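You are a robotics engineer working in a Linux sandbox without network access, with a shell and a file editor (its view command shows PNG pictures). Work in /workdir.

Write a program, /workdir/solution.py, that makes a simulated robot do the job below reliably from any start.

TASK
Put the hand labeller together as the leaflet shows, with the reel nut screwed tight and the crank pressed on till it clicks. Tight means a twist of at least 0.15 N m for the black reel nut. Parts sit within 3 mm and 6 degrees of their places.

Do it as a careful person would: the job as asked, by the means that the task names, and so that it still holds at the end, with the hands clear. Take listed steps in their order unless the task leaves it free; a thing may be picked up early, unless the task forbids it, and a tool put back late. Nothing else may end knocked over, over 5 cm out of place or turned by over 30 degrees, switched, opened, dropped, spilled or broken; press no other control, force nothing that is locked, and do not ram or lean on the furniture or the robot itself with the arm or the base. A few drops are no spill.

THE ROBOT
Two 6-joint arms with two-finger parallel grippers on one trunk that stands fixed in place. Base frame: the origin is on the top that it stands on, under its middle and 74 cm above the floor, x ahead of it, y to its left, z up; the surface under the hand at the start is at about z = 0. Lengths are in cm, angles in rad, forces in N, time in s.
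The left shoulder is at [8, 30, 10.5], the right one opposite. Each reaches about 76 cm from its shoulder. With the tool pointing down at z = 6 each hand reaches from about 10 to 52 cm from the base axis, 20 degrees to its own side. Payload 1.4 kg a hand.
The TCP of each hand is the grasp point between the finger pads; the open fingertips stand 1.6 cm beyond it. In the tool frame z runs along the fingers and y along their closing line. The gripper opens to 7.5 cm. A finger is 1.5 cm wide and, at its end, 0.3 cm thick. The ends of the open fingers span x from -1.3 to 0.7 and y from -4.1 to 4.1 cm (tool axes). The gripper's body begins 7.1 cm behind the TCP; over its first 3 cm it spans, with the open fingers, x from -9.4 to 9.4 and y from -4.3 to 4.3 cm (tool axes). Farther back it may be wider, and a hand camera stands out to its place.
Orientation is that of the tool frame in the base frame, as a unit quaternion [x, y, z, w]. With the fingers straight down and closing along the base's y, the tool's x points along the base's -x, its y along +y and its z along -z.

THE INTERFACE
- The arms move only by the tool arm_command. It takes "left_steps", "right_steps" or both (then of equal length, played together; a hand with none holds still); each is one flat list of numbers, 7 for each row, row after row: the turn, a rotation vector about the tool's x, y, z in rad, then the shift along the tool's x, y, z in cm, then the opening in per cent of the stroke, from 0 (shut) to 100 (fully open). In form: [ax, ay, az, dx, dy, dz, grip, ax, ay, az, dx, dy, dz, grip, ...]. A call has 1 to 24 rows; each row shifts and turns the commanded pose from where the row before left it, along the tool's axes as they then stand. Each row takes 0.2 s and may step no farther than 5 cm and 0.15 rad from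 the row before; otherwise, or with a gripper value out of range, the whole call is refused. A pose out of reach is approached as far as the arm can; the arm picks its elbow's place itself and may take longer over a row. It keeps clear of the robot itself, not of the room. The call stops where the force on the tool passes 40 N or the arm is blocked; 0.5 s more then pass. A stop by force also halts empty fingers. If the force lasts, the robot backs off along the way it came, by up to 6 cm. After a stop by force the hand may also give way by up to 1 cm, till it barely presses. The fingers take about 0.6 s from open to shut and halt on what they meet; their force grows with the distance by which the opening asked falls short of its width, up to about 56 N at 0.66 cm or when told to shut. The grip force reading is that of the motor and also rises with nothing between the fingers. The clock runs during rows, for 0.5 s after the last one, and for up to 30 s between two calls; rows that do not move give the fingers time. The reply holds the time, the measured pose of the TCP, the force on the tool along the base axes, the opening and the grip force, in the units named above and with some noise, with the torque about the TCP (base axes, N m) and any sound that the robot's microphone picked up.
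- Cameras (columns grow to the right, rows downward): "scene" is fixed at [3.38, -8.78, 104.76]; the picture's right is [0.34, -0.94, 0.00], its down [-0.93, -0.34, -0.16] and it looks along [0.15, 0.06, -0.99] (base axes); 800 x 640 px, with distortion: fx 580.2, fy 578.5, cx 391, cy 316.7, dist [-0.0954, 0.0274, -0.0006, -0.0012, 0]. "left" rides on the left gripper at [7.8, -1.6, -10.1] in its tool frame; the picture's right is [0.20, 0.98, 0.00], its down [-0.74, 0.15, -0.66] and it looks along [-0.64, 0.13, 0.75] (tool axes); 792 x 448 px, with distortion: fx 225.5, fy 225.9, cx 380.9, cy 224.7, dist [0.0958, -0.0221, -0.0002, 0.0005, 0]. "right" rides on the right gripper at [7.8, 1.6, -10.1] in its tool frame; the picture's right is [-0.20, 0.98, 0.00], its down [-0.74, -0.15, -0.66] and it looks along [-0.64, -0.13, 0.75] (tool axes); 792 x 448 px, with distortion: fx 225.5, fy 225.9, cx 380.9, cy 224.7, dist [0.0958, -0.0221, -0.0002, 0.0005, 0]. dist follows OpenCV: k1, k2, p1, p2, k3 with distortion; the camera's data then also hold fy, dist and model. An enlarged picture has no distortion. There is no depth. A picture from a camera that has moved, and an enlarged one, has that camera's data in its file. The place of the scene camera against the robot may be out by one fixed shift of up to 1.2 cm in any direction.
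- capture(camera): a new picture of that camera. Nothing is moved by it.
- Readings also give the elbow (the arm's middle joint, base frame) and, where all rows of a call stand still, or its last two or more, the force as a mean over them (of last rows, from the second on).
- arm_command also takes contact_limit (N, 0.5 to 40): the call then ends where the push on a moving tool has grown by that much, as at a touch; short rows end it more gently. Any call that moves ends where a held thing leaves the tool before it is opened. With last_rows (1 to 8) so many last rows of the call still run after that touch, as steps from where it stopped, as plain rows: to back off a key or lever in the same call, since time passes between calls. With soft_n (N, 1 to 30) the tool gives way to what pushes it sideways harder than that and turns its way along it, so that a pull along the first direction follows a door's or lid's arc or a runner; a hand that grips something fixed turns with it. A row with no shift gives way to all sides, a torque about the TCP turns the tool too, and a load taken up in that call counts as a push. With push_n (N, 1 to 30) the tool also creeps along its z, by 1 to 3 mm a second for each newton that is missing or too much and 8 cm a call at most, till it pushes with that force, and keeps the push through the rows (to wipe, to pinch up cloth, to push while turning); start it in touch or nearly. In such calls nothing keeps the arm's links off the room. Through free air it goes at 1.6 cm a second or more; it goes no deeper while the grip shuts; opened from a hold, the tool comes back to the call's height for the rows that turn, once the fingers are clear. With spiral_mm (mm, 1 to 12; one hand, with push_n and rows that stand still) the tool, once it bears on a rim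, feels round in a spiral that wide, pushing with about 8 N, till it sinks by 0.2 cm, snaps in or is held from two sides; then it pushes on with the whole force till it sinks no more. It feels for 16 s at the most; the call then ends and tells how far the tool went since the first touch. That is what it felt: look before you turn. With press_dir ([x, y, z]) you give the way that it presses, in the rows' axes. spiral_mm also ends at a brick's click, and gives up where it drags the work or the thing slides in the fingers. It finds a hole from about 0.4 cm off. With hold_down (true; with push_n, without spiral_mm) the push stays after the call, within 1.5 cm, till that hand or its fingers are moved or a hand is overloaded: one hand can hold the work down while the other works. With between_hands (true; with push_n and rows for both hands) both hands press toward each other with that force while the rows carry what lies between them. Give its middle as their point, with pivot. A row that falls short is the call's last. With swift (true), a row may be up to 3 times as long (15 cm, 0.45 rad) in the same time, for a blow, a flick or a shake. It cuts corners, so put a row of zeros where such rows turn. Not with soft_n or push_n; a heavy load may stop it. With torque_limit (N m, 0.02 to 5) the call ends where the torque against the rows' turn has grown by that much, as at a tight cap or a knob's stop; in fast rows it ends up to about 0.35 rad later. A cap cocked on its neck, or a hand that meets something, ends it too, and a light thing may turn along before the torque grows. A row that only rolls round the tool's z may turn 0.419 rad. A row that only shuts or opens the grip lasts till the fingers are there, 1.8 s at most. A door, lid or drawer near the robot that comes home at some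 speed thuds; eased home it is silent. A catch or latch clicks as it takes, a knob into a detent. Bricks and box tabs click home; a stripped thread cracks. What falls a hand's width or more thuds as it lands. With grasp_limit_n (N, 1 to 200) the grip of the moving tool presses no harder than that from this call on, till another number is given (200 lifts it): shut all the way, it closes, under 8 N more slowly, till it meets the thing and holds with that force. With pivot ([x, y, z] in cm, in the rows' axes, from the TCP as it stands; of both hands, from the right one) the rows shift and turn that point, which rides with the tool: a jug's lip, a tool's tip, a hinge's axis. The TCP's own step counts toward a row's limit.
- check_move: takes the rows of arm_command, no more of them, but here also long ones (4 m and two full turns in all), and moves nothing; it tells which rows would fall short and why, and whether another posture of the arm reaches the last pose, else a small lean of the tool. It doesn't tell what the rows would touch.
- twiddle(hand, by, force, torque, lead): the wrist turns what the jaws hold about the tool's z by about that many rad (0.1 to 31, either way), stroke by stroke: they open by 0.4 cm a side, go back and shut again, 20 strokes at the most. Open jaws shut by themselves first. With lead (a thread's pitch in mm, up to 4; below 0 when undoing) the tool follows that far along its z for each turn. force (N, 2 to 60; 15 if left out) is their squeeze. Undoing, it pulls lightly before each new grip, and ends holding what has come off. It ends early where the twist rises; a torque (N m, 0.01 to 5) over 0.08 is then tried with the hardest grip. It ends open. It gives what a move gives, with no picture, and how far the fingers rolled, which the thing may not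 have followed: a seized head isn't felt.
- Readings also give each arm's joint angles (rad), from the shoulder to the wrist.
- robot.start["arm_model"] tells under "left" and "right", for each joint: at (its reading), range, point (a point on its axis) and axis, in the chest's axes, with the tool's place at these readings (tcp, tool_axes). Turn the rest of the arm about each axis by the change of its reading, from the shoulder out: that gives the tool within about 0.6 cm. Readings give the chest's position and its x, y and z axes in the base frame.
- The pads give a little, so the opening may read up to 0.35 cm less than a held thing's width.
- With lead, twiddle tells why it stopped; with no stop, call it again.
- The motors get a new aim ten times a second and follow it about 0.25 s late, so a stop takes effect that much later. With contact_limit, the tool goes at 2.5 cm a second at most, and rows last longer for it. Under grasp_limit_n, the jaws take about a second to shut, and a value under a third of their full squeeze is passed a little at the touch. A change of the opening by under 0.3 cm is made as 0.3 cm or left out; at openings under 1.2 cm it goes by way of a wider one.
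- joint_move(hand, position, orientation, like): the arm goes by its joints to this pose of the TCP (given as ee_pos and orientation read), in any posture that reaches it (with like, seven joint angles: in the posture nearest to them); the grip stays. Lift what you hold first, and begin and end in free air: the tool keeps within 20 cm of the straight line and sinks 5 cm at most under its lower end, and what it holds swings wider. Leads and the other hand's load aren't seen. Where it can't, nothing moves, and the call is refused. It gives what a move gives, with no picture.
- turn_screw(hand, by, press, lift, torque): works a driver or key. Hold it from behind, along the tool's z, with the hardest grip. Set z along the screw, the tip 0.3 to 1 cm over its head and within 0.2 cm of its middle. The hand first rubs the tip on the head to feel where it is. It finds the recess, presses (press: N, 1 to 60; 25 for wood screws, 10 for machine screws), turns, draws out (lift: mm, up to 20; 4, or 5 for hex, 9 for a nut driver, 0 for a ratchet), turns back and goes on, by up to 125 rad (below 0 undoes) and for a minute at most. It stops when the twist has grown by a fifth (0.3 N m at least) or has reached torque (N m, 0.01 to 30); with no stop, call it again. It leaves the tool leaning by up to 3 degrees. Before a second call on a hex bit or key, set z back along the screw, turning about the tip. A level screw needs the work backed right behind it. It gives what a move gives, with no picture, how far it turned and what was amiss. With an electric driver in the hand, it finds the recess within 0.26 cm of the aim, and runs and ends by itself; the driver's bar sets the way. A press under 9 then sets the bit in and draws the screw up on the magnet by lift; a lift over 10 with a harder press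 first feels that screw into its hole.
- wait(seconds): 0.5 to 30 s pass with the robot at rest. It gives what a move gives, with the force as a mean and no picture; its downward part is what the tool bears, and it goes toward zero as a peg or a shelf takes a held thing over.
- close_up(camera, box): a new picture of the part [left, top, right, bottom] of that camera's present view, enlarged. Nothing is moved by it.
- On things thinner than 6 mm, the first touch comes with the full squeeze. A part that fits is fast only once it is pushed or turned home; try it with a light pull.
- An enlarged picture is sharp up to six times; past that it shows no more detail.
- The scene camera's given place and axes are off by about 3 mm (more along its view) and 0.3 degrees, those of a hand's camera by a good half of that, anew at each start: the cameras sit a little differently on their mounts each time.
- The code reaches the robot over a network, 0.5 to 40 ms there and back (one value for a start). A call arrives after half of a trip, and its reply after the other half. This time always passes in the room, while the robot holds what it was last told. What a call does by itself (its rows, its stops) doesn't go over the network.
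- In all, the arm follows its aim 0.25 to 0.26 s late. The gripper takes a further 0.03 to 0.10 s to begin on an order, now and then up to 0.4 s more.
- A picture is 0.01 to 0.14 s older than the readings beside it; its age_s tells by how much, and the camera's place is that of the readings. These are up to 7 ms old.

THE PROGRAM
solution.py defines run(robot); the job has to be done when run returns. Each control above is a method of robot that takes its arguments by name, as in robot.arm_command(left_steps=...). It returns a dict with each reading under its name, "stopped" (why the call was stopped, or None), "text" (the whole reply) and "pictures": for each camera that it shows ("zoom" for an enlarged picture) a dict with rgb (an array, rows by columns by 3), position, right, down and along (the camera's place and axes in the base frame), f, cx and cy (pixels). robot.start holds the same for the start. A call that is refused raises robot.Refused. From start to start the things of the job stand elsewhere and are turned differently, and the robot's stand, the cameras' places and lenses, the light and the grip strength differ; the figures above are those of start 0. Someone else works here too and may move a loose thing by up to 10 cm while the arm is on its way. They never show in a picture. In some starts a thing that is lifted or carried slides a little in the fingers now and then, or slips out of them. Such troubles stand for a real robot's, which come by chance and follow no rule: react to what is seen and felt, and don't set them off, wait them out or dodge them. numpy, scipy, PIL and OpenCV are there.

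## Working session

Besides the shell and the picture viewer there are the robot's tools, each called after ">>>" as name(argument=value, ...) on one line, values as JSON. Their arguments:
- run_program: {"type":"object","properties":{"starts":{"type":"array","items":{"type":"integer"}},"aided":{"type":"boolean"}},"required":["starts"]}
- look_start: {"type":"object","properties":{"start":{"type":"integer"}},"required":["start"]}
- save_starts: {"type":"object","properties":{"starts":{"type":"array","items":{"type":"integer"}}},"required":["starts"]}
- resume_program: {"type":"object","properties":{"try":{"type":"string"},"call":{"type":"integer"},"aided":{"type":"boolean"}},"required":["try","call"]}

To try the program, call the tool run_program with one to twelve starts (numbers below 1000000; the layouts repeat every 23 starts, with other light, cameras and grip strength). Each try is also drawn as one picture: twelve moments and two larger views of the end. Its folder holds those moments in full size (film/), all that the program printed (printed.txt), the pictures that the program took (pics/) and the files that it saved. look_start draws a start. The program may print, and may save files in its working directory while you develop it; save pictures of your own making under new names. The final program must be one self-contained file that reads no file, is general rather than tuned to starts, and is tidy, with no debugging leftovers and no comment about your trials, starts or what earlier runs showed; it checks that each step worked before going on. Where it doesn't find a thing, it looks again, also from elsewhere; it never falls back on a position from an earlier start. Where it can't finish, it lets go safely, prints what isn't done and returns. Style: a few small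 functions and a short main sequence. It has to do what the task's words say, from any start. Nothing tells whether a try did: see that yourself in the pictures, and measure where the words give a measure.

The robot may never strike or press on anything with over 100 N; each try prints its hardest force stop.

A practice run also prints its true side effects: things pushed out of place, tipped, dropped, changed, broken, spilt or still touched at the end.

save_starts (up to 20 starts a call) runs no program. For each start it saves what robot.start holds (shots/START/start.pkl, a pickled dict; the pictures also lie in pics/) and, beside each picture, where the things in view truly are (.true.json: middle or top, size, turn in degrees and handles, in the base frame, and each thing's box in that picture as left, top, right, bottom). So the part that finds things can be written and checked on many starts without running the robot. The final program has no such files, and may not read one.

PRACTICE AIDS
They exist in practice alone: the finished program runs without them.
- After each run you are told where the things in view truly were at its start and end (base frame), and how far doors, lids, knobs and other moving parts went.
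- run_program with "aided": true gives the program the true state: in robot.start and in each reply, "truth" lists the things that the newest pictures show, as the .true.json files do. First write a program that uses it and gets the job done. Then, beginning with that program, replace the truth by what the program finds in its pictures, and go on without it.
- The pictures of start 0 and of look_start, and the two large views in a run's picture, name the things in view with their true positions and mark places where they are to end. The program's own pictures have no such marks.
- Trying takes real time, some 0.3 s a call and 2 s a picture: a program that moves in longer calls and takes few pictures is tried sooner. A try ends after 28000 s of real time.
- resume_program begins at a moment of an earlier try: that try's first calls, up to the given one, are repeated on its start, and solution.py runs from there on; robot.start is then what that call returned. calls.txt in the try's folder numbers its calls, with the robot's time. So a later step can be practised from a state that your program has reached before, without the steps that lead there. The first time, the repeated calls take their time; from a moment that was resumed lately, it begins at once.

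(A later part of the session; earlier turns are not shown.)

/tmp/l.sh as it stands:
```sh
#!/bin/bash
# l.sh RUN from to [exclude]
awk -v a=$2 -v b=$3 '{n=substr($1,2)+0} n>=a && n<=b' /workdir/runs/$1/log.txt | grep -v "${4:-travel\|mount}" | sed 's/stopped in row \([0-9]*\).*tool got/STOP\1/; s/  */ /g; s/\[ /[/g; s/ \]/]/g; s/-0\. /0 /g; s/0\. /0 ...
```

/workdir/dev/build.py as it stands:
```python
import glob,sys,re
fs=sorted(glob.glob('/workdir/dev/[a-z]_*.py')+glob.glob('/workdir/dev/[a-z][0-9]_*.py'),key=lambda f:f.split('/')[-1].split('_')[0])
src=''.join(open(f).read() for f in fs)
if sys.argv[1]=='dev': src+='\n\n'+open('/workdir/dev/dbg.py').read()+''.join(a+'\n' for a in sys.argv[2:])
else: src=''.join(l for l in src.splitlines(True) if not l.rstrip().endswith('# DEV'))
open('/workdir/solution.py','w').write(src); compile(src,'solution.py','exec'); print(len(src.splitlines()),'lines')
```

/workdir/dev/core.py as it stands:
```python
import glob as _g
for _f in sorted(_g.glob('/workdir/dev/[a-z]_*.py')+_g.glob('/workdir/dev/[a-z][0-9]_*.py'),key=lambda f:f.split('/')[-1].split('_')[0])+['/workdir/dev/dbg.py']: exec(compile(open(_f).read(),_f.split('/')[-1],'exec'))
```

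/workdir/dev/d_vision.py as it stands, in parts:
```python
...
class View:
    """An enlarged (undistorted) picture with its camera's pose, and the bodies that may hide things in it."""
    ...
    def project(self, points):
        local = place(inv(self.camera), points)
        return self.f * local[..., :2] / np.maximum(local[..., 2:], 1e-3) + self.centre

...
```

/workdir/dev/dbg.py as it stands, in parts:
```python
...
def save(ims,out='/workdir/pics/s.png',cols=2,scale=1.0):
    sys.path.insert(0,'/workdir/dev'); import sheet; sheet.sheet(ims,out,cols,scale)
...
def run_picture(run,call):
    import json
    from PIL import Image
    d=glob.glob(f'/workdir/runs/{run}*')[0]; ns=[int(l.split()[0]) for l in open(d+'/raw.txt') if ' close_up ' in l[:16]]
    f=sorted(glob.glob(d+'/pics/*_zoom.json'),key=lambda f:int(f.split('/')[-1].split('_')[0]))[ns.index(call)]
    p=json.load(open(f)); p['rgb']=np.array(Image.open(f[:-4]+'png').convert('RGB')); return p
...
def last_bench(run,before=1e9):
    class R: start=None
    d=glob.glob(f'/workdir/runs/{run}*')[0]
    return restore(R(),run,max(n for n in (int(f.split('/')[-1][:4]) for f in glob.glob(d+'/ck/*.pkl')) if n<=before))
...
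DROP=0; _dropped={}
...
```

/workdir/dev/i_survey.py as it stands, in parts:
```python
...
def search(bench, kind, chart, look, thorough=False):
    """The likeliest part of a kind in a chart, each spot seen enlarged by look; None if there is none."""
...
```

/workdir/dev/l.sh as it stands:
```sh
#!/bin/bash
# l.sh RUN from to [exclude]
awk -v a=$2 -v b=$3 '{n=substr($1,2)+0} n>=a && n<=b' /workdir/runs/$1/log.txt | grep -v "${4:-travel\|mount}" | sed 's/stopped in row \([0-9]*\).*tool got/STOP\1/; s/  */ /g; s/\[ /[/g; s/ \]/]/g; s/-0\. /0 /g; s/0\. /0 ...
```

>>> run_program(starts=[7,8,10,11], aided=true)

```text
start 7: the program ran to its end; ended at 735 s after 510 calls; force stops 0; side effects: none; picture: runs/029_start7/film.png
truly, at the start (base frame, cm): labeller base middle [28.0, 8.0, 4.3], turned -90.0 degrees; grey reel hub middle [44.4, 38.3, 2.1], turned 142.0 degrees; ampoule label roll middle [29.5, 26.5, 1.9], turned -90.0 degrees; red reel cover middle [20.7, 38.6, 1.5], turned -166.0 degrees; white guide roller middle [11.3, -0.3, 1.4], turned -114.0 degrees; white guide roller middle [8.3, -9.4, 1.4], turned -138.0 degrees; steel peel plate middle [41.0, 2.0, 2.5], turned -90.0 degrees; blue take-up spool middle [26.8, -13.0, 2.3], turned 74.0 degrees; black drive drum middle [39.4, -3.9, 2.8], turned -96.0 degrees; orange ampoule nest middle [18.0, -15.2, 1.6], turned -3.0 degrees; black reel nut middle [43.1, 10.2, 1.5], turned -161.0 degrees; crank middle [33.6, -18.1, 1.8], turned 96.0 degrees; labeller work board middle [30.0, 8.0, 1.0], turned -90.0 degrees; labeller leaflet middle [57.5, 8.0, 13.3], turned -90.0 degrees
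truly, at the end (base frame, cm): labeller base middle [28.0, 8.0, 4.3], turned -90.0 degrees; grey reel hub middle [29.2, 15.8, 3.6], turned 107.0 degrees; ampoule label roll middle [29.3, 15.8, 3.7], turned -113.0 degrees; red reel cover middle [29.2, 15.8, 5.6], turned 102.0 degrees; white guide roller middle [26.2, 7.6, 3.7], turned -39.0 degrees; white guide roller middle [22.8, 11.6, 3.7], turned -151.0 degrees; steel peel plate middle [24.0, 4.4, 4.0], turned -90.0 degrees; blue take-up spool middle [32.2, 8.0, 3.8], turned 83.0 degrees; black drive drum middle [31.0, 1.2, 4.3], turned -92.0 degrees; orange ampoule nest middle [23.9, -1.2, 3.1], turned -90.0 degrees; black reel nut middle [29.2, 15.8, 6.9], turned -84.0 degrees; crank middle [31.0, -0.6, 7.1], turned -89.0 degrees

start 8: the program ran to its end; ended at 925 s after 628 calls; force stops 0; side effects: none; picture: runs/029_start8/film.png
truly, at the start (base frame, cm): labeller base middle [33.0, -12.0, 4.3], turned -90.0 degrees; grey reel hub middle [41.5, 18.8, 2.1], turned -147.0 degrees; ampoule label roll middle [47.9, -0.1, 1.9], turned -159.0 degrees; red reel cover middle [18.9, 17.8, 1.3], turned 57.0 degrees; white guide roller middle [23.2, -21.1, 2.2], turned -75.0 degrees; white guide roller middle [15.2, -15.8, 1.4], turned 6.0 degrees; steel peel plate middle [46.0, -18.0, 2.5], turned -90.0 degrees; blue take-up spool middle [46.6, -44.7, 2.3], turned 144.0 degrees; black drive drum middle [46.5, -11.6, 2.8], turned -56.0 degrees; orange ampoule nest middle [21.0, -37.1, 1.6], turned -132.0 degrees; black reel nut middle [40.5, 6.6, 1.5], turned 149.0 degrees; crank middle [32.7, -44.4, 1.7], turned -178.0 degrees; labeller work board middle [35.0, -12.0, 1.0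], turned -90.0 degrees; labeller leaflet middle [62.5, -12.0, 13.3], turned -90.0 degrees; red tape gun middle [24.9, 63.5, 2.9], turned 0.0 degrees
truly, at the end (base frame, cm): labeller base middle [33.0, -12.0, 4.3], turned -90.0 degrees; grey reel hub middle [34.2, -4.2, 3.6], turned -179.0 degrees; ampoule label roll middle [34.1, -4.2, 3.7], turned -145.0 degrees; red reel cover middle [34.2, -4.2, 5.6], turned 44.0 degrees; white guide roller middle [31.2, -12.4, 3.7], turned -29.0 degrees; white guide roller middle [27.8, -8.4, 3.7], turned 19.0 degrees; steel peel plate middle [29.0, -15.6, 4.0], turned 90.0 degrees; blue take-up spool middle [37.2, -12.0, 3.8], turned -173.0 degrees; black drive drum middle [36.0, -18.8, 4.3], turned 17.0 degrees; orange ampoule nest middle [28.9, -21.2, 3.1], turned -90.0 degrees; black reel nut middle [34.2, -4.2, 6.9], turned 165.0 degrees; crank middle [36.0, -20.6, 7.1], turned -90.0 degrees
Trouble: the red cover isn't where it was

start 10: the program ran to its end; ended at 803 s after 655 calls; force stops 0; side effects: none; picture: runs/029_start10/film.png
truly, at the start (base frame, cm): labeller base middle [33.1, -10.1, 4.3], turned -90.0 degrees; grey reel hub middle [38.9, 21.4, 2.1], turned -27.0 degrees; ampoule label roll middle [39.6, 10.0, 1.9], turned 50.0 degrees; red reel cover middle [23.4, 13.2, 1.5], turned -161.0 degrees; white guide roller middle [21.7, -10.6, 2.2], turned -7.0 degrees; white guide roller middle [12.6, -16.7, 1.4], turned -79.0 degrees; steel peel plate middle [46.1, -16.2, 2.5], turned -90.0 degrees; blue take-up spool middle [38.1, -37.3, 2.3], turned -62.0 degrees; black drive drum middle [44.6, -9.9, 2.8], turned -70.0 degrees; orange ampoule nest middle [30.1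, -39.6, 1.6], turned 90.0 degrees; black reel nut middle [43.7, -22.4, 1.5], turned -32.0 degrees; crank middle [41.9, -44.0, 1.5], turned 2.0 degrees; labeller work board middle [35.1, -10.1, 1.0], turned -90.0 degrees; labeller leaflet middle [62.3, -13.3, 13.3], turned -89.0 degrees; red tape gun middle [24.9, 63.5, 2.9], turned 0.0 degrees
truly, at the end (base frame, cm): labeller base middle [33.1, -10.1, 4.3], turned -90.0 degrees; grey reel hub middle [34.4, -2.3, 3.6], turned -57.0 degrees; ampoule label roll middle [34.4, -2.4, 3.7], turned 2.0 degrees; red reel cover middle [34.4, -2.3, 5.6], turned -179.0 degrees; white guide roller middle [31.3, -10.4, 3.7], turned -22.0 degrees; white guide roller middle [27.9, -6.4, 3.7], turned -65.0 degrees; steel peel plate middle [29.1, -13.7, 4.0], turned 90.0 degrees; blue take-up spool middle [37.3, -10.1, 3.8], turned -16.0 degrees; black drive drum middle [36.1, -16.9, 4.3], turned -163.0 degrees; orange ampoule nest middle [29.0, -19.2, 3.1], turned -90.0 degrees; black reel nut middle [34.4, -2.3, 6.9], turned -103.0 degrees; crank middle [36.1, -18.6, 7.1], turned -91.0 degrees

start 11: the program ran to its end; ended at 798 s after 573 calls; force stops 0; side effects: none; picture: runs/029_start11/film.png
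truly, at the start (base frame, cm): labeller base middle [35.4, 3.2, 4.3], turned 3.0 degrees; grey reel hub middle [48.2, 29.2, 2.1], turned -161.0 degrees; ampoule label roll middle [34.5, 16.5, 1.9], turned -90.0 degrees; red reel cover middle [30.4, 28.5, 1.5], turned 60.0 degrees; white guide roller middle [15.4, -4.7, 1.4], turned -153.0 degrees; white guide roller middle [20.9, -26.3, 2.2], turned 39.0 degrees; steel peel plate middle [46.0, -8.0, 2.5], turned -90.0 degrees; blue take-up spool middle [41.0, -36.2, 2.0], turned 116.0 degrees; black drive drum middle [46.9, -21.1, 2.8], turned -63.0 degrees; orange ampoule nest middle [22.2, -13.6, 1.6], turned 175.0 degrees; black reel nut middle [49.7, -10.4, 1.5], turned 142.0 degrees; crank middle [33.1, -34.4, 1.7], turned 118.0 degrees; labeller work board middle [35.0, -2.0, 1.0], turned -90.0 degrees; labeller leaflet middle [62.5, -2.0, 13.3], turned -90.0 degrees
truly, at the end (base frame, cm): labeller base middle [35.4, 3.2, 4.3], turned 3.0 degrees; grey reel hub middle [27.6, 4.0, 3.6], turned 146.0 degrees; ampoule label roll middle [27.6, 4.0, 3.7], turned -94.0 degrees; red reel cover middle [27.5, 3.9, 5.6], turned 61.0 degrees; white guide roller middle [35.9, 1.5, 3.7], turned -119.0 degrees; white guide roller middle [32.1, -2.2, 3.7], turned 118.0 degrees; steel peel plate middle [39.2, -0.6, 4.0], turned -177.0 degrees; blue take-up spool middle [35.2, 7.4, 3.8], turned -170.0 degrees; black drive drum middle [42.0, 6.6, 4.3], turned -16.0 degrees; orange ampoule nest middle [44.8, -0.3, 3.1], turned 3.0 degrees; black reel nut middle [27.5, 4.0, 6.9], turned -109.0 degrees; crank middle [43.8, 6.6, 7.1], turned 3.0 degrees
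```

```bash
cd /workdir; cat > dev/summ.py <<'E'
import glob,re,sys
for d in sorted(glob.glob(f'/workdir/runs/{sys.argv[1]}*')):
    out=[]; 
    for l in open(d+'/log.txt'):
        c=l[1:].split()[0]
        m=re.search(r'plan (?:\w+ )?(\w+) cost (\S+) (\w)\w+ lean (\d+) grip (\S+) (\w+)',l)
        if m: out.append(f"\n  {c} {m[1]} {m[2]}{m[3]} l{m[4]}{' HALT' if m[6]=='HALT' else ''}")
        elif ' down ' in l:
            out.append('d' if 'True' in l else 'D')
        elif ' eased ' in l: out.append('e')
        elif ' load ' in l:
            m=re.search(r'plain (\S+) free (\S+)',l); out.append('.' if float(m[1])>float(m[2])-.06 else 'F')
        elif ' on pin ' in l: out.append(re.search(r' (0\.\d\d) ',l)[1][1:])
        elif 'TROUBLE' in l: out.append(f' [{c} '+l.split('TROUBLE')[1].strip()[:50]+']')
        elif 'OTHER REST' in l: out.append('<rest>')
        elif ' DROP ' in l: out.append('<DROP>')
        elif ' stroke ' in l: out.append('s' if 'None' in l else 'S')
        elif ' press ' in l: out.append('P')
        elif ' gone ' in l: out.append('<gone>')
    s=''.join(out); s=re.sub(r'(\.\d\ds)+',lambda m:f' {len(m[0])//4}s',s)
    print(d.split('/')[-1],l.split(']')[0],s.replace('\n  ',' | ') if len(sys.argv)<3 else s)
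E
python3 dev/summ.py 029
```

```text
029_start10 [654 t798 r839  | 50 roller 0.8r l0...D.83 | 73 roller 0.9r l0...D.84 | 144 nest 7.6r l0 HALT.FD | 163 nest 1.3r l0...D.76 | 184 plate 1.4r l0...D.70 | 212 hub 1.4l l20...D.73 | 239 roll 1.8l l10...D.76 | 262 cover 2.6r l10...D.75 | 291 nut 2.8r l0...dd.dd.dd.dd.dd.D.61.64 12s.58S.56S | 495 spool 1.0r l10...d.79 | 515 drum 1.7r l0...D.82 | 567 crank 17.6r l110 HALT..D | 583 crank 7.5l l59...D.62.61.73PP.55.56.58.69.65.69
029_start11 [572 t793 r815  | 54 roller 1.1l l10...D.84 | 79 roller 1.4r l10...D.82 | 102 nest 4.3r l10...D.72 | 132 plate 2.5r l30.F.d.74 | 158 hub 1.1l l10...D.67 | 183 roll 1.3l l0.F.dd.D.79 | 215 cover 2.2l l0...D.72 | 238 nut 10.0r l10 HALT..d | 259 nut 1.2l l0F..D.64.62 11s.58S.59S.59S.60S | 401 spool 1.6r l20...dd.dd.76 | 436 drum 3.0r l30...dd.D.75 | 505 crank 17.6r l94 HALT..d | 520 crank 7.4l l52...D.59.51.56PP.52.57.49
029_start7 [509 t730 r786  | 50 roller 1.1l l0...d.83 | 73 roller 1.3r l10...dD.83 | 104 nest 1.6r l0...D.80 | 129 plate 1.6r l20...dD.62 | 152 hub 1.2l l10...D.79 | 174 roll 1.2l l0.F.dd.dD.78 | 206 cover 2.2l l0...d.76 | 227 nut 3.0l l0F..dD.59.62 11s.66S.64S | 351 spool 1.4r l20...D.80 | 378 drum 2.0r l0...dd.dd.dd.dD.79 | 434 crank 17.7r l94 HALT..d | 450 crank 7.5r l59F..D.68.72.75PP.57.59.69
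029_start8 [627 t920 r999  | 52 roller 1.0r l0...d.82 | 74 roller 1.0r l0...D.84 | 143 nest 2.4r l0...D.79 | 163 plate 1.7r l0..FD.75 | 190 hub 1.6l l20...D.73 | 215 roll 2.2r l20...ddFdD.75 | 255 cover 1.5r l20 [259 the red cover isn't where it was] | 274 cover 1.6r l20...D.70 | 299 nut 9.2l l10 HALT..dd | 319 nut 1.7r l0...D.62.66 15s.65S.62S | 497 spool 1.2r l10...D.77 | 528 drum 2.4r l20...D.78 | 550 crank 8.4r l52FF.dd.dd.DeD.68.61.64PP.59.54.67.66.57.66
```

```bash
cd /workdir && python3 dev/build.py dev "DROP=1"
```

```text
1875 lines
```

>>> run_program(starts=[2,3], aided=true)

```text
start 2: the program ran to its end; ended at 1311 s after 859 calls; force stops 0; side effects: none; picture: runs/030_start2/film.png
truly, at the start (base frame, cm): labeller base middle [33.0, -2.0, 4.3], turned -90.0 degrees; grey reel hub middle [38.6, 25.9, 2.1], turned -172.0 degrees; ampoule label roll middle [47.0, -0.8, 1.9], turned -79.0 degrees; red reel cover middle [24.4, 20.2, 1.5], turned -164.0 degrees; white guide roller middle [20.1, 2.5, 2.2], turned -68.0 degrees; white guide roller middle [11.7, -15.9, 1.4], turned -165.0 degrees; steel peel plate middle [46.0, -8.0, 2.5], turned -90.0 degrees; blue take-up spool middle [48.6, -31.6, 2.3], turned 80.0 degrees; black drive drum middle [48.1, -16.5, 2.8], turned -91.0 degrees; orange ampoule nest middle [25.7, -23.6, 1.6], turned 125.0 degrees; black reel nut middle [49.8, 12.5, 1.5], turned 106.0 degrees; crank middle [40.5, -31.2, 1.8], turned -155.0 degrees; labeller work board middle [35.0, -2.0, 1.0], turned -90.0 degrees; labeller leaflet middle [62.5, -2.0, 13.3], turned -90.0 degrees
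truly, at the end (base frame, cm): labeller base middle [33.0, -2.0, 4.3], turned -90.0 degrees; grey reel hub middle [38.6, 25.9, 2.1], turned -172.0 degrees; ampoule label roll middle [47.0, -0.8, 1.9], turned -79.0 degrees; red reel cover middle [24.4, 20.2, 1.5], turned -164.0 degrees; white guide roller middle [31.2, -2.4, 3.7], turned -139.0 degrees; white guide roller middle [27.8, 1.6, 3.7], turned -134.0 degrees; steel peel plate middle [41.3, -5.5, 2.5], turned -90.0 degrees; blue take-up spool middle [48.6, -31.6, 2.3], turned 80.0 degrees; black drive drum middle [48.1, -16.5, 2.8], turned -91.0 degrees; orange ampoule nest middle [29.0, -11.2, 3.1], turned -90.0 degrees; black reel nut middle [49.8, 12.5, 1.5], turned 106.0 degrees; crank middle [40.5, -31.2, 1.8], turned -155.0 degrees
Trouble: dropped the white roller
Trouble: dropped the orange nest
Trouble: dropped the peel plate
Trouble: the peel plate isn't where it was
Trouble: the peel plate isn't where it was
Trouble: the peel plate isn't where it was
Trouble: the peel plate isn't where it was
Trouble: the peel plate isn't where it was
Trouble: the peel plate can't be taken where it lies
Trouble: the peel plate can't be taken where it lies
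Trouble: the peel plate can't be taken where it lies
Trouble: the peel plate can't be taken where it lies
Not done: fit the peel plate; fit the grey hub; fit the label roll; fit the red cover; fit the black nut; screw the nut tight; fit the blue spool; fit the black drum; fit the crank; press the crank on; turn the crank as the leaflet shows

start 3: the program ran to its end; ended at 2638 s after 1449 calls; force stops 0; side effects: none; picture: runs/030_start3/film.png
truly, at the start (base frame, cm): labeller base middle [33.0, -2.0, 4.3], turned -90.0 degrees; grey reel hub middle [30.9, 28.1, 2.1], turned 110.0 degrees; ampoule label roll middle [45.8, 8.5, 1.9], turned -10.0 degrees; red reel cover middle [12.1, 15.1, 0.7], turned -124.0 degrees; white guide roller middle [22.0, 6.0, 2.2], turned -73.0 degrees; white guide roller middle [15.3, -12.3, 1.4], turned -51.0 degrees; steel peel plate middle [46.0, -8.0, 2.5], turned -90.0 degrees; blue take-up spool middle [32.4, -20.6, 2.3], turned -66.0 degrees; black drive drum middle [48.4, -23.6, 2.8], turned -68.0 degrees; orange ampoule nest middle [9.2, -14.0, 0.8], turned -17.0 degrees; black reel nut middle [32.5, 17.9, 1.5], turned -116.0 degrees; crank middle [31.4, -32.5, 1.8], turned -102.0 degrees; labeller work board middle [35.0, -2.0, 1.0], turned -90.0 degrees; labeller leaflet middle [61.9, 3.1, 13.3], turned -88.0 degrees
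truly, at the end (base frame, cm): labeller base middle [33.0, -2.0, 4.3], turned -90.0 degrees; grey reel hub middle [30.9, 28.1, 2.1], turned 110.0 degrees; ampoule label roll middle [45.8, 8.5, 1.9], turned -10.0 degrees; red reel cover middle [12.1, 15.1, 0.7], turned -124.0 degrees; white guide roller middle [31.2, -2.4, 3.7], turned -43.0 degrees; white guide roller middle [27.8, 1.7, 3.7], turned -113.0 degrees; steel peel plate middle [41.7, -5.4, 2.5], turned -89.0 degrees; blue take-up spool middle [32.4, -20.6, 2.3], turned -66.0 degrees; black drive drum middle [48.4, -23.6, 2.8], turned -68.0 degrees; orange ampoule nest middle [29.0, -11.2, 3.1], turned -91.0 degrees; black reel nut middle [32.5, 17.9, 1.5], turned -116.0 degrees; crank middle [31.3, -32.5, 1.8], turned -102.0 degrees
Trouble: the white roller isn't where it was
Trouble: dropped the white roller
Trouble: dropped the orange nest
Trouble: dropped the peel plate
Trouble: the peel plate isn't where it was
Trouble: the peel plate can't be taken where it lies
Trouble: the peel plate isn't where it was
Trouble: the peel plate isn't where it was
Trouble: the peel plate isn't where it was
Trouble: the peel plate isn't between the fingers as it should be
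Trouble: the peel plate isn't where it was
Trouble: the peel plate isn't where it was
Trouble: the peel plate isn't between the fingers as it should be
Not done: fit the peel plate; fit the grey hub; fit the label roll; fit the red cover; fit the black nut; screw the nut tight; fit the blue spool; fit the black drum; fit the crank; press the crank on; turn the crank as the leaflet shows
```

```bash
cd /workdir && python3 dev/summ.py 030; grep -n "DROP" runs/030*/log.txt; n=$(grep "DROP peel" runs/030_start2/log.txt | cut -c2- | cut -d' ' -f1); /tmp/l.sh 030_start2 $n $((n+110)) "mount\|travel" 200
```

```text
030_start2 [857 t1304 r1359 <rest> | 56 roller 1.2r l10.<DROP> [69 dropped the white roller] | 83 roller 1.4r l10...dD.84 | 111 roller 1.3r l10...D.83 | 174 nest 7.9r l0 HALT.<DROP> [185 dropped the orange nest] | 194 nest 1.6r l0...d.80 | 218 plate 2.2r l20.<DROP> [231 dropped the peel plate] | 240 plate 3.0l l38<rest> [242 the peel plate isn't where it was] | 261 plate 2.7r l0<rest> | 263 plate 1.7r l0<rest> | 266 plate 3.9r l52<rest> | 269 plate 10.5r l52<rest> [271 the peel plate isn't where it was]<rest> | 380 plate 1.8l l10<rest> | 382 plate 7.0l l38 | 385 plate 8.0l l59 [387 the peel plate isn't where it was] | 480 plate 2.8l l10<rest> [485 the peel plate isn't where it was]<rest> | 610 plate 1.2r l10 [614 the peel plate isn't where it was]<rest> [740 the peel plate can't be taken where it lies]<rest><rest> [828 the peel plate can't be taken where it lies] [840 the peel plate can't be taken where it lies] [853 the peel plate can't be taken where it lies]
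030_start3 [1448 t2633 r2923  | 51 roller 1.1r l10 [55 the white roller isn't where it was] | 65 roller 1.1r l10.<DROP> [77 dropped the white roller] | 87 roller 1.3l l10...dd.83 | 113 roller 1.3r l10...DeD.85 | 143 nest 3.7r l10F<DROP> [154 dropped the orange nest] | 234 nest 12.2l l38 HALT.Fdd | 255 nest 2.4l l0...d.76 | 278 plate 2.0r l20.<DROP> [295 dropped the peel plate] | 304 plate 2.8l l38 [306 the peel plate isn't where it was]<rest><rest> [458 the peel plate can't be taken where it lies] | 521 plate 1.2l l10 [526 the peel plate isn't where it was]<rest><rest> | 680 plate 1.3r l0<rest> | 682 plate 1.1r l0 [686 the peel plate isn't where it was]<rest><rest><rest><rest> | 872 plate 1.8l l10 [875 the peel plate isn't where it was] | 950 plate 7.7l l59 [960 the peel plate isn't between the fingers as it sho]<rest> | 1085 plate 1.2r l0 [1090 the peel plate isn't where it was]<rest> | 1234 plate 39.8r l59<rest> | 1263 plate 16.5r l59<rest> | 1265 plate 7.9r l59 [1275 the peel plate isn't where it was]<rest> | 1433 plate 1.6r l0<rest> | 1435 plate 1.5r l0 [1444 the peel plate isn't between the fingers as it sho]
runs/030_start2/log.txt:72:[68 t103 r80] DROP white roller [29.8 -1.6 13. ]
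runs/030_start2/log.txt:118:[184 t180 r152] DROP orange nest [ 19.1 -16.1  10. ]
runs/030_start2/log.txt:148:[230 t239 r200] DROP peel plate [41.3 -5.7 14.1]
runs/030_start3/log.txt:77:[76 t101 r82] DROP white roller [29.5 -0.8 13.1]
runs/030_start3/log.txt:126:[153 t189 r153] DROP orange nest [ 25.5 -10.3  10.4]
runs/030_start3/log.txt:172:[294 t296 r246] DROP peel plate [41.7 -5.8 14. ]
[230 t239] DROP peel plate [41.3 -5.7 14.1]
[231 t240] TROUBLE dropped the peel plate
[238 t248] base [32.91 -2.02 1.12] [0.3 -0.1 -89.7] 0.63
[240 t248] plate 0.42 [-0.58 -0.25 -0.02] [0.2 -2.1 -0.8] err[4.52 -1.76 -0.02] tilt 0
[240 t248] plan peel plate cost 3.0 left lean 38 grip 0.3 seat tilt 40
[242 t253] measure peel plate flat 0.13 free 0.16 seen 66 [45.68 -7.23 0.81] free-flat [-0.03 -0.06 -0.01 0.08 -0.13 0.03] err[4.38 -1.72 0.01] tilt 0
[242 t253] measure peel plate flat 0.27 free 0.28 seen 68 [45.17 -4.89 0.8] free-flat [-0.19 0.03 -0.05 0.59 -0.11 0.31] err[3.86 0.61 0.] tilt 0
[242 t253] OTHER REST
[242 t253] TROUBLE the peel plate isn't where it was
[249 t263] base [32.91 -2.02 1.12] [0.3 -0.1 -89.7] 0.63
[251 t263] plate 0.27 [-0.04 -0.25 -0.02] [0.2 -0.4 -0.2] err[4.51 -2.35 -0.02] tilt 0
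[252 t263] spot peel plate [35. -54.25] score 0.20 merit -0 rating 0.00 tilt 93 err[-5.65 -49.59 -2.48] tilt 0
[253 t263] spot peel plate [18.75 29.] score 0.40 merit 4 rating 0.16 tilt 5 err[-22.08 33.89 -0.77] tilt 0
[254 t263] spot peel plate [3.25 -6.25] score 0.40 merit 3 rating 0.08 tilt 2 err[-39.16 0.72 -0.81] tilt 0
[255 t263] spot peel plate [5.75 -3.75] score 0.37 merit 1 rating 0.02 tilt 3 err[-37.02 3.23 -0.82] tilt 0
[255 t263] search peel plate 0.38 None None
[257 t263] plate 0.43 [-0.57 -0.26 -0.02] [0.1 -2.3 -0.8] err[4.51 -1.76 -0.02] tilt 0
[261 t273] measure peel plate flat 0.19 free 0.37 seen 37 [46.11 -7.39 0.71] free-flat [-0.06 -0.17 -0.07 0.71 -0.04 -0.06] err[4.51 -1.78 -0.12] tilt 0
[261 t273] measure peel plate flat 0.09 free 0.08 seen 20 [43.72 -9.16 0.94] free-flat [0.03 1.05 0 0.5 0.07 1.6] err[2.58 -1.97 -1.56] tilt 0
[261 t273] plan peel plate cost 2.7 right lean 0 grip 0.3 seat tilt 11
[263 t295] measure peel plate flat 0.23 free 0.47 seen 48 [46.08 -7.38 0.84] free-flat [-0.11 -0.23 -0.02 0.23 -0.17 0.03] err[4.4 -1.68 -0.02] tilt 0
[263 t295] measure peel plate flat 0.39 free 0.59 seen 71 [45.4 -8.48 1.27] free-flat [0.22 -0.05 0.04 0.08 0.13 0.46] err[4. -3.36 0.42] tilt 0
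[263 t295] OTHER REST
[263 t295] plan peel plate cost 1.7 right lean 0 grip 0.3 seat tilt 13
[266 t304] measure peel plate flat 0.36 free 0.37 seen 53 [45.36 -8.72 0.8] free-flat [0.25 -0.04 -0.04 0.68 0.03 0.36] err[4.08 -3.22 -0.] tilt 0
[266 t304] measure peel plate flat 0.34 free 0.42 seen 40 [45.81 -8.09 0.51] free-flat [-0.03 0.06 0 -0.18 -0.18 -0.28] err[4.61 -2.54 -0.29] tilt 0
[266 t304] OTHER REST
[266 t304] plan peel plate cost 3.9 right lean 52 grip 0.3 seat tilt 50
[269 t312] measure peel plate flat 0.16 free 0.21 seen 59 [46.08 -8.12 0.8] free-flat [-0.03 0.09 0.04 -0.39 0.16 -0.14] err[4.78 -2.62 -0.] tilt 0
[269 t312] measure peel plate flat 0.34 free 0.39 seen 23 [47.54 -4.26 0.94] free-flat [0.02 -0.07 0.02 0.43 0.06 0.23] err[6.21 2.94 -1.56] tilt 0
[269 t312] OTHER REST
[269 t312] plan peel plate cost 10.5 right lean 52 grip 3.0 seat tilt 38
[271 t317] measure peel plate flat 0.18 free 0.15 seen 35 [47.52 -0.6 0.97] free-flat [-0.06 -0.01 0.02 -0.06 -0.09 0.14] err[6.23 3.2 -1.53] tilt 0
[271 t317] measure peel plate flat 0.31 free 0.34 seen 80 [45.85 -2.92 0.84] free-flat [-0.15 -0.04 0 0.08 -0.21 -0.01] err[4.55 2.58 0.04] tilt 0
[271 t317] OTHER REST
[271 t317] TROUBLE the peel plate isn't where it was
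[278 t326] base [32.91 -2.02 1.12] [0.3 -0.1 -89.7] 0.63
[280 t326] plate 0.28 [-0.04 -0.26 -0.02] [0.2 -0.3 -0.2] err[4.51 -2.35 -0.02] tilt 0
[281 t326] spot peel plate [35.75 -54.] score 0.20 merit -0 rating 0.00 tilt 91 err[-4.57 -49.62 -2.34] tilt 0
[282 t326] spot peel plate [18.75 29.] score 0.33 merit 4 rating 0.14 tilt 7 err[-22.07 33.51 -0.85] tilt 0
[283 t326] spot peel plate [3.25 -6.25] score 0.38 merit 3 rating 0.07 tilt 4 err[-39.1 0.72 -0.81] tilt 0
[284 t326] spot peel plate [58.25 -54.5] score 0.04 merit -5 rating 0.00 tilt 1 err[16.05 -49.65 -0.79] tilt 0
[284 t326] search peel plate 0.38 None None
[286 t326] plate 0.41 [-0.58 -0.25 -0.02] [0.2 -2.2 -0.7] err[4.51 -1.76 -0.02] tilt 0
[291 t339] measure peel plate flat 0.14 free 0.24 seen 64 [45.24 -7.39 0.96] free-flat [-0.14 0 -0.07 -0.35 -0.34 0.14] err[3.95 -1.64 0.14] tilt 0
[291 t339] measure peel plate flat 0.12 free 0.26 seen 82 [44.81 -9.52 3.58] free-flat [-0.07 0.69 0.05 -0.36 0.07 2.65] err[3.7 -2.36 0.75] tilt 0
[291 t339] OTHER REST
[296 t367] plate 0.43 [-0.58 -0.25 -0.02] [0.1 -2.3 -0.7] err[4.51 -1.76 -0.02] tilt 0
[297 t367] spot peel plate [13.5 -32.] score 0.33 merit 0 rating 0.01 tilt 4 err[-29.02 -26.85 -0.78] tilt 0
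[298 t367] spot peel plate [49. -35.25] score 0.30 merit 2 rating 0.04 tilt 9 err[6.65 -28.13 -0.82] tilt 0
[299 t367] spot peel plate [3.25 -6.25] score 0.36 merit 2 rating 0.04 tilt 4 err[-39.06 0.76 -0.81] tilt 0
[300 t367] spot peel plate [10.25 -45.] score 0.20 merit 1 rating 0.01 tilt 8 err[-32.33 -40.56 -0.82] tilt 0
[300 t367] search peel plate 0.38 None None
[304 t374] plate 0.41 [-0.58 -0.26 -0.02] [0.2 -2. -0.8] err[4.51 -1.76 -0.02] tilt 0
[305 t374] spot peel plate [18.75 28.75] score 0.39 merit 4 rating 0.17 tilt 3 err[-21.95 33.5 -0.86] tilt 0
[306 t374] spot peel plate [34.25 -47.5] score 0.20 merit -1 rating 0.00 tilt 91 err[-5.73 -41.79 -2.35] tilt 0
[307 t374] spot peel plate [48.75 -35.5] score 0.22 merit 1 rating 0.01 tilt 22 err[6.36 -27.73 -1.04] tilt 0
[308 t374] spot peel plate [18.75 19.25] score 0.48 merit 5 rating 0.19 tilt 10 err[-21.63 25.11 -0.71] tilt 0
[308 t374] search peel plate 0.38 None None
[312 t381] spot peel plate [35.25 -39.25] score 0.08 merit -5 rating 0.00 tilt 88 err[-4.7 -35.23 -2.35] tilt 0
[313 t381] spot peel plate [11.5 -36.25] score 0.30 merit 2 rating 0.04 tilt 4 err[-30.44 -30.03 -0.91] tilt 0
[314 t381] spot peel plate [44.5 -33.25] score 0.33 merit 3 rating 0.06 tilt 90 err[3.41 -27.72 -1.55] tilt 0
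[315 t381] spot peel plate [52.25 -29.5] score 0.34 merit 4 rating 0.11 tilt 2 err[10.24 -23.93 -0.84] tilt 0
[315 t381] search peel plate 0.38 None None
[318 t384] spot peel plate [63.75 -28.5] score 0.00 merit 0 rating 0.00 tilt 90 err[25.24 -24.14 -2.35] tilt 0
[319 t384] spot peel plate [9.25 -42.] score 0.35 merit 0 rating 0.01 tilt 95 err[-32.47 -38.32 -2.71] tilt 0
[320 t384] spot peel plate [19.5 -15.25] score 0.45 merit 3 rating 0.15 tilt 4 err[-21.38 -8.3 -0.81] tilt 0
[321 t384] spot peel plate [33.75 -1.25] score 0.29 merit 1 rating 0.02 tilt 96 err[-8.82 3.18 -0.3] tilt 0
[321 t384] search peel plate 0.38 None None
[326 t397] spot peel plate [34.25 -6.25] score 0.36 merit 7 rating 0.23 tilt 5 err[-9.73 2.46 1.32] tilt 0
[327 t397] spot peel plate [7.25 0.] score 0.20 merit -1 rating 0.00 tilt 89 err[-34.89 4.99 -2.36] tilt 0
[328 t397] spot peel plate [39.5 2.] score 0.43 merit 5 rating 0.23 tilt 4 err[-5.52 9.69 1.51] tilt 0
[329 t397] spot peel plate [43.75 -34.5] score 0.30 merit 5 rating 0.14 tilt 92 err[3.33 -31.88 -1.61] tilt 0
[329 t397] search peel plate 0.38 None None
[332 t403] spot peel plate [39.5 -1.5] score 0.39 merit 9 rating 0.38 tilt 5 err[-5.06 8.27 1.29] tilt 0
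[333 t403] spot peel plate [49.25 -8.5] score 0.41 merit 11 rating 0.34 tilt 88 err[8.74 -3.99 -1.41] tilt 0
[334 t403] spot peel plate [49.5 9.25] score 0.39 merit 9 rating 0.29 tilt 89 err[10.2 13.82 -1.3] tilt 0
[335 t403] spot peel plate [43.25 -5.5] score 0.39 merit 7 rating 0.15 tilt 89 err[3.93 -2.47 -1.54] tilt 0
[335 t403] search peel plate 0.38 None None
[339 t412] spot peel plate [32. -36.5] score 0.26 merit 1 rating 0.02 tilt 89 err[-8.8 -31.28 -2.24] tilt 0
[340 t412] spot peel plate [63. -28.25] score 0.10 merit -6 rating 0.00 tilt 89 err[22.06 -22.52 -2.38] tilt 0
```

```bash
cd /workdir && grep -l "slipped" runs/*/printed.txt runs/*/log.txt; grep -h "heard" runs/02[2-9]*/raw.txt | grep -o "heard[^']*" | sort | uniq -c; python3 - <<'E'
import glob,re,numpy as np
for d in sorted(glob.glob('/workdir/runs/02[2-9]*')):
    try: L=open(d+'/log.txt').read().splitlines()
    except: continue
    kind=None; prev=None
    for l in L:
        m=re.search(r'plan (.*?) cost',l)
        if m: kind=m[1]; prev='take'
        if ' down ' in l: prev='down'
        m=re.search(r'load plain (\S+) free (\S+).*free \[(.*?)\] (.*)',l)
        if m:
            g=np.array(m[3].split(),float)
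            if float(m[2])-float(m[1])>0.12 and prev!='down': print(d[-11:],l.split()[0],kind,prev,m[1],m[2],g,m[4])
            if prev=='take': prev='carry'
E
```

```text
runs/019_start2/printed.txt
runs/021_start2/printed.txt
runs/019_start2/log.txt
runs/021_start2/log.txt
     16 heard: snap
/022_start2 [59 white roller take 0.08 0.76 [-0.01  0.    0.   -0.05  0.03 -0.22] err[-0.09 -0.06  0.05] tilt 1
/022_start2 [110 orange nest carry 0.46 0.75 [ 0.   -0.08  0.   -0.06 -0.    0.25] err[ 0.08 -0.05 -0.1 ] tilt 5
/022_start2 [559 crank take 0.51 0.68 [-0.01  0.02  0.01  0.21  0.01 -0.08] err[ 0.03  0.07 -0.02] tilt 94
/022_start3 [405 crank take 0.49 0.66 [-0.02 -0.03 -0.01 -0.13  0.04 -0.11] err[-0.18 -0.05  0.11] tilt 94
/023_start4 [208 crank take 0.38 0.65 [-0.02 -0.03 -0.02 -0.15  0.04 -0.07] 
/025_start0 [71 white roller take 0.08 0.68 [ 0.   -0.   -0.   -0.16  0.01 -0.16] err[ 0.24 -0.11  0.1 ] tilt 0
/025_start0 [413 black drum carry 0.67 0.80 [-0.   -0.01  0.   -0.16  0.02  0.17] err[0.07 0.   0.02] tilt 0
/025_start0 [687 crank take 0.37 0.69 [ 0.01  0.   -0.01 -0.06 -0.02 -0.15] err[ 0.06 -0.02  0.02] tilt 93
/025_start4 [214 peel plate take 0.65 0.80 [ 0.   -0.01  0.   -0.12  0.   -0.12] err[-0.02  0.02  0.08] tilt 0
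/025_start4 [1708 crank carry 0.33 0.68 [-0.   -0.02 -0.01 -0.12  0.   -0.17] err[-0.04  0.06 -0.06] tilt 1
/025_start5 [186 peel plate carry 0.56 0.72 [-0.   -0.    0.    0.22  0.   -0.09] err[ 0.09  0.16 -0.05] tilt 0
/025_start5 [268 black nut take 0.06 0.58 [-0.01 -0.05  0.   -0.39  0.03  0.11] err[ 0.06  0.15 -0.27] tilt 0
/025_start5 [578 crank take 0.31 0.65 [-0.02 -0.02 -0.01 -0.03 -0.01 -0.41] err[0.   0.03 0.  ] tilt 96
/025_start9 [207 orange nest carry 0.19 0.62 [-0.01  0.02 -0.01  0.12  0.01  0.17] err[ 0.26  0.09 -0.06] tilt 1
/025_start9 [1288 red cover take 0.22 0.82 [ 0.06 -0.38  0.   -0.35 -0.07 -0.05] err[-0.09 -0.01  0.13] tilt 22
/025_start9 [1501 crank take 0.27 0.55 [ 0.01  0.02 -0.04 -0.1  -0.01 -0.1 ] err[-0.01 -0.05 -0.07] tilt 1
/027_start9 [242 orange nest carry 0.48 0.65 [-0.01  0.   -0.   -0.24 -0.    0.33] err[ 1.    0.08 -0.63] tilt 86
/027_start9 [348 orange nest carry 0.16 0.48 [ 0.02 -0.13  0.02  0.1  -0.04  0.04] err[0.76 0.11 0.39] tilt 56
/027_start9 [573 peel plate take 0.53 0.72 [-0.   -0.   -0.   -0.18 -0.   -0.13] err[0.1  0.09 0.08] tilt 0
/027_start9 [653 red cover take 0.21 0.81 [ 0.07 -0.37 -0.   -0.32 -0.08  0.05] err[-0.03  0.21  0.07] tilt 23
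029_start10 [158 orange nest carry 0.32 0.59 [-0.   -0.09 -0.   -0.18 -0.01  0.29] err[ 0.13 -0.09 -0.14] tilt 6
029_start11 [271 black nut take 0.45 0.58 [-0.04 -0.   -0.   -0.05  0.01 -0.06] err[0.08 0.12 0.02] tilt 3
/029_start7 [461 crank take 0.43 0.58 [ 0.01  0.03  0.   -0.43 -0.    0.66] err[ 0.15 -0.19  0.21] tilt 100
```

```bash
cd /workdir && for r in 019_start2 021_start2; do n=$(grep -m1 "slipped" runs/$r/log.txt | cut -c2- | cut -d' ' -f1); /tmp/l.sh $r $((n-12)) $((n+25)) "mount" 180; sed -n "$((n-1)),${n}p" runs/$r/raw.txt | cut -c1-330; done; /tmp/l.sh 027_start9 643 656
```

```text
[82 t107] measure white roller flat 0.80 free 0.80 seen 111 [11.56 -15.83 0.12] free-flat [0 0 0 0 0 0.01] err[-0.14 0.07 0.12] tilt 0
[89 t113] measure white roller flat 0.75 free 0.75 seen 118 [11.57 -15.8 0.12] free-flat [0 0 0 0 0 0.] err[-0.13 0.1 0.12] tilt 0
[90 t115] gripped 1.7 22.6 [0 0 0 -0.09 -0.04 0.07]
[92 t117] load plain 0.70 free 0.72 seen 61 w 1.7 plain [0 0 0 0.01 0.03 -0.03] free [-0.01 0 0 0.03 0.03 -0.07] err[-0.1 0.05 0.12] tilt 0
[92 t117] travel right 0 [0.95 0.47 1.35 1.15 -0.03 -0.09]
[93 t120] TROUBLE the white roller slipped out of the fingers
[96 t122] travel right 0 [-0.1 -0.7 1.7 0.2 0 0.]
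[99 t127] base [32.93 -1.98 1.12] [0.5 -0.1 -90.] 0.61
[101 t127] search white roller 0.83 [26.82 0.53 2.27] [0 -0.8 3.] err[-0.1 0.03 -0.03] tilt 0
[101 t127] plan white roller cost 1.3 right lean 10 grip 1.8 seat tilt 10
[101 t127] travel right 0 [0.96 0.4 1.43 1.13 -0.03 -0.13]
[103 t133] measure white roller flat 0.84 free 0.84 seen 73 [26.84 0.55 2.34] free-flat [0 0 0 0 0 0.01] err[-0.06 0.05 0.04] tilt 0
[105 t135] measure white roller flat 0.84 free 0.85 seen 92 [26.77 0.61 2.35] free-flat [0 0 0 -0.01 -0.01 0.01] err[-0.13 0.11 0.05] tilt 0
[107 t136] measure white roller flat 0.81 free 0.81 seen 104 [26.75 0.62 2.34] free-flat [0 0 0 0 0 0.] err[-0.15 0.12 0.04] tilt 0
[108 t139] gripped 1.7 21.4 [0.01 0 0 0.11 -0.09 0.09]
[110 t141] load plain 0.78 free 0.81 seen 69 w 1.7 plain [0 0 0 -0.02 0.01 -0.07] free [0 0 0 0 0.02 -0.12] err[-0.17 0.09 0.05] tilt 1
[110 t141] travel right 0 [0.95 0.47 1.35 1.15 -0.03 -0.09]
[113 t143] load plain 0.73 free 0.76 seen 51 w 1.7 plain [0 0 0 -0.03 0.01 -0.06] free [0 0 0 0 0.01 -0.11] err[-0.13 0.11 -0.03] tilt 0
[113 t143] sight right score 0.72 seen 786 reach 2.2 chi 1 [-0.12 -0.08 -0.06] [-0.1 0 0.2]
[116 t145] load plain 0.70 free 0.75 seen 56 w 1.7 plain [0 0 0 -0.02 0.01 -0.06] free [0 0 0 0.01 0.02 -0.12] err[-0.19 0.11 -0.05] tilt 0
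[116 t145] sight right score 0.71 seen 698 reach 0.5 chi 2 [-0.03 -0.09 0.] [-0.1 -0.1 0.1]
92 close_up {'camera': 'right', 'box': [310, 161, 449, 239]} 
93 arm_command {'right_steps': (12, [-0.09, -0.0, -0.53, -23.24, 1.07, 1.15], 0)} -> [28.19, 0.61, 10.17] F[1.6, 1.3, 1.1] T[0.01, 0.01, -0.01] w0.0 g0.0 stopped in row 12 (right hand): the held thing left the tool; the commanded pose is now the measured one ["right joints allow a turn about the tool's z of: [2.269, -1.92]", 'st
[91 t134] on pin black drum 0.80 [0 0 0 -0.13 0.12 0.04] err[-0.16 0.08 0.04] tilt 0
[91 t134] plan crank cost 6.6 right lean 52 grip 5.7 seat tilt 46
[91 t134] travel right 0 [0.23 0.22 1.87 0.91 0.79 1.26]
[93 t139] measure crank flat 0.54 free 0.45 seen 89 [42.95 -32.16 1.92] free-flat [-0.04 -0.01 0.06 0.12 -0.05 -0.14] err[0.06 0.19 -0.03] tilt 94
[95 t140] measure crank flat 0.57 free 0.40 seen 89 [42.97 -32.17 1.89] free-flat [-0.07 -0.01 0.09 0.14 -0.05 -0.14] err[0.07 0.16 -0.07] tilt 94
[99 t144] measure crank flat 0.54 free 0.53 seen 92 [43. -32.2 1.88] free-flat [-0.03 -0.03 0.03 0 0.07 0.07] err[0.1 0.12 -0.07] tilt 94
[100 t146] gripped 5.66 22.0 [0 0 0 0.05 0.05 -0.04]
[102 t148] load plain 0.56 free 0.68 seen 81 w 5.66 plain [0 -0.01 0.01 0.04 -0.01 0.02] free [0 0.02 0.01 0.13 0 0.07] err[0.05 0.12 0.01] tilt 94
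[102 t148] travel right 0 [0.14 0.4 1.86 1.04 -0.88 1.38]
[103 t152] TROUBLE the crank slipped out of the fingers
[107 t155] travel right 0 [-0.1 -0.7 1.7 0.2 0 0.]
[110 t160] base [32.91 -2. 1.14] [0.6 -0.4 -90.] 0.62
[115 t160] search crank 0.66 [40.34 -18.6 2.01] [-25.3 -120.2 113.9] err[-0.01 -0.13 0.] tilt 94
[115 t160] plan crank cost 7.0 right lean 52 grip 5.7 seat tilt 42
[115 t160] travel right 0 [0.11 0.01 2.08 0.64 -0.61 -0.97]
[117 t169] measure crank flat 0.65 free 0.71 seen 92 [40.25 -18.6 1.94] free-flat [-0.02 -0.01 -0.02 0.05 0.04 -0.05] err[-0.08 -0.17 -0.03] tilt 94
[120 t171] measure crank flat 0.56 free 0.56 seen 88 [40.24 -18.55 1.97] free-flat [-0.03 -0.01 -0.01 0.05 0.09 -0.07] err[-0.09 -0.12 -0.01] tilt 94
[123 t174] measure crank flat 0.50 free 0.55 seen 88 [40.29 -18.56 1.92] free-flat [-0.02 -0.01 -0.01 0.06 0.05 -0.03] err[-0.04 -0.12 -0.05] tilt 94
[125 t177] gripped 5.63 20.9 [0 0 0 -0.1 0.09 -0.01]
[127 t179] load plain 0.46 free 0.69 seen 76 w 5.63 plain [0 0 0 0.09 0.03 0.1] free [0.01 0.01 0 0.22 -0.01 0.05] err[-0.12 -0.02 -0.02] tilt 94
[127 t179] travel right 0 [0.15 0.5 1.71 1.06 -0.89 1.41]
102 close_up {'camera': 'right', 'box': [221, 117, 523, 287]} 
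103 arm_command {'right_steps': (18, [-0.1, 1.62, 0.17, 18.53, 3.42, -3.12], 0)} -> [37.02, -19.64, 7.81] F[-0.5, 0.7, -1.5] T[0.02, -0.04, -0.05] w2.9 g0.0 stopped in row 10 (right hand): the held thing left the tool; the commanded pose is now the measured one ["right joints allow a turn about the tool's z of: [0.698, -3.491]",
[643 t700] plan red cover cost 1.0 left lean 0 grip 2.4 seat tilt 1
[645 t703] measure red cover flat 0.80 free 0.79 seen 199 [5.18 15.73 0.03] free-flat [0 0 0 0 0 -0.] err[0.08 0.03 0.03] tilt 0
[647 t705] measure red cover flat 0.77 free 0.77 seen 192 [5.14 15.71 0.07] free-flat [0 0 0 0 0 0.] err[0.04 0.01 0.07] tilt 0
[650 t708] measure red cover flat 0.73 free 0.73 seen 177 [5.17 15.72 0.1] free-flat [0 0 0 0 0 -0.] err[0.07 0.02 0.1] tilt 0
[651 t710] gripped 2.25 29.8 [0 0 0 -0.04 0.13 -0.05]
[653 t712] load plain 0.21 free 0.81 seen 120 w 2.28 plain [0 0 0 0 0.03 0.06] free [0.07 -0.37 0 -0.32 -0.08 0.05] err[-0.03 0.21 0.07] tilt 23
[656 t717] load plain 0.85 free 0.85 seen 129 w 2.28 plain [0 0 0 0 0 -0.01] free [0 0 0 0 0 -0.01] err[0.03 0.19 0.06] tilt 1
[656 t717] sight left score 0.71 seen 449 reach 0.5 chi 6 [-0.12 0.05 -0.06] [0 0.4 0.2]
```

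```bash
cd /workdir && cat > /tmp/v1.py <<'E'
exec(open('/workdir/dev/core.py').read())
ims=[]
for run,calls in (('030_start2',(240,242,259,261,263)),('030_start3',(304,306))):
    R=open(glob.glob(f'/workdir/runs/{run}*')[0]+'/raw.txt').read().splitlines()
    for c in calls:
        if 'close_up' not in R[c-1]: print(R[c-1][:50]); continue
        p=run_picture(run,c); im=p['rgb']; ims.append(im[96:544,4:796] if im.shape[0]>500 else im)
p=run_picture('030_start2',239); b=last_bench('030_start2',239); v=View(p,b.camera); u=v.project(np.array([41.3,-5.5,2.5])).astype(int)
ims.append(cv2.resize(p['rgb'][u[1]-56:u[1]+56,u[0]-99:u[0]+99],None,fx=4,fy=4,interpolation=cv2.INTER_CUBIC))
save(ims,cols=3,scale=.55)
E
python3 /tmp/v1.py
```

```text
(no output)
```

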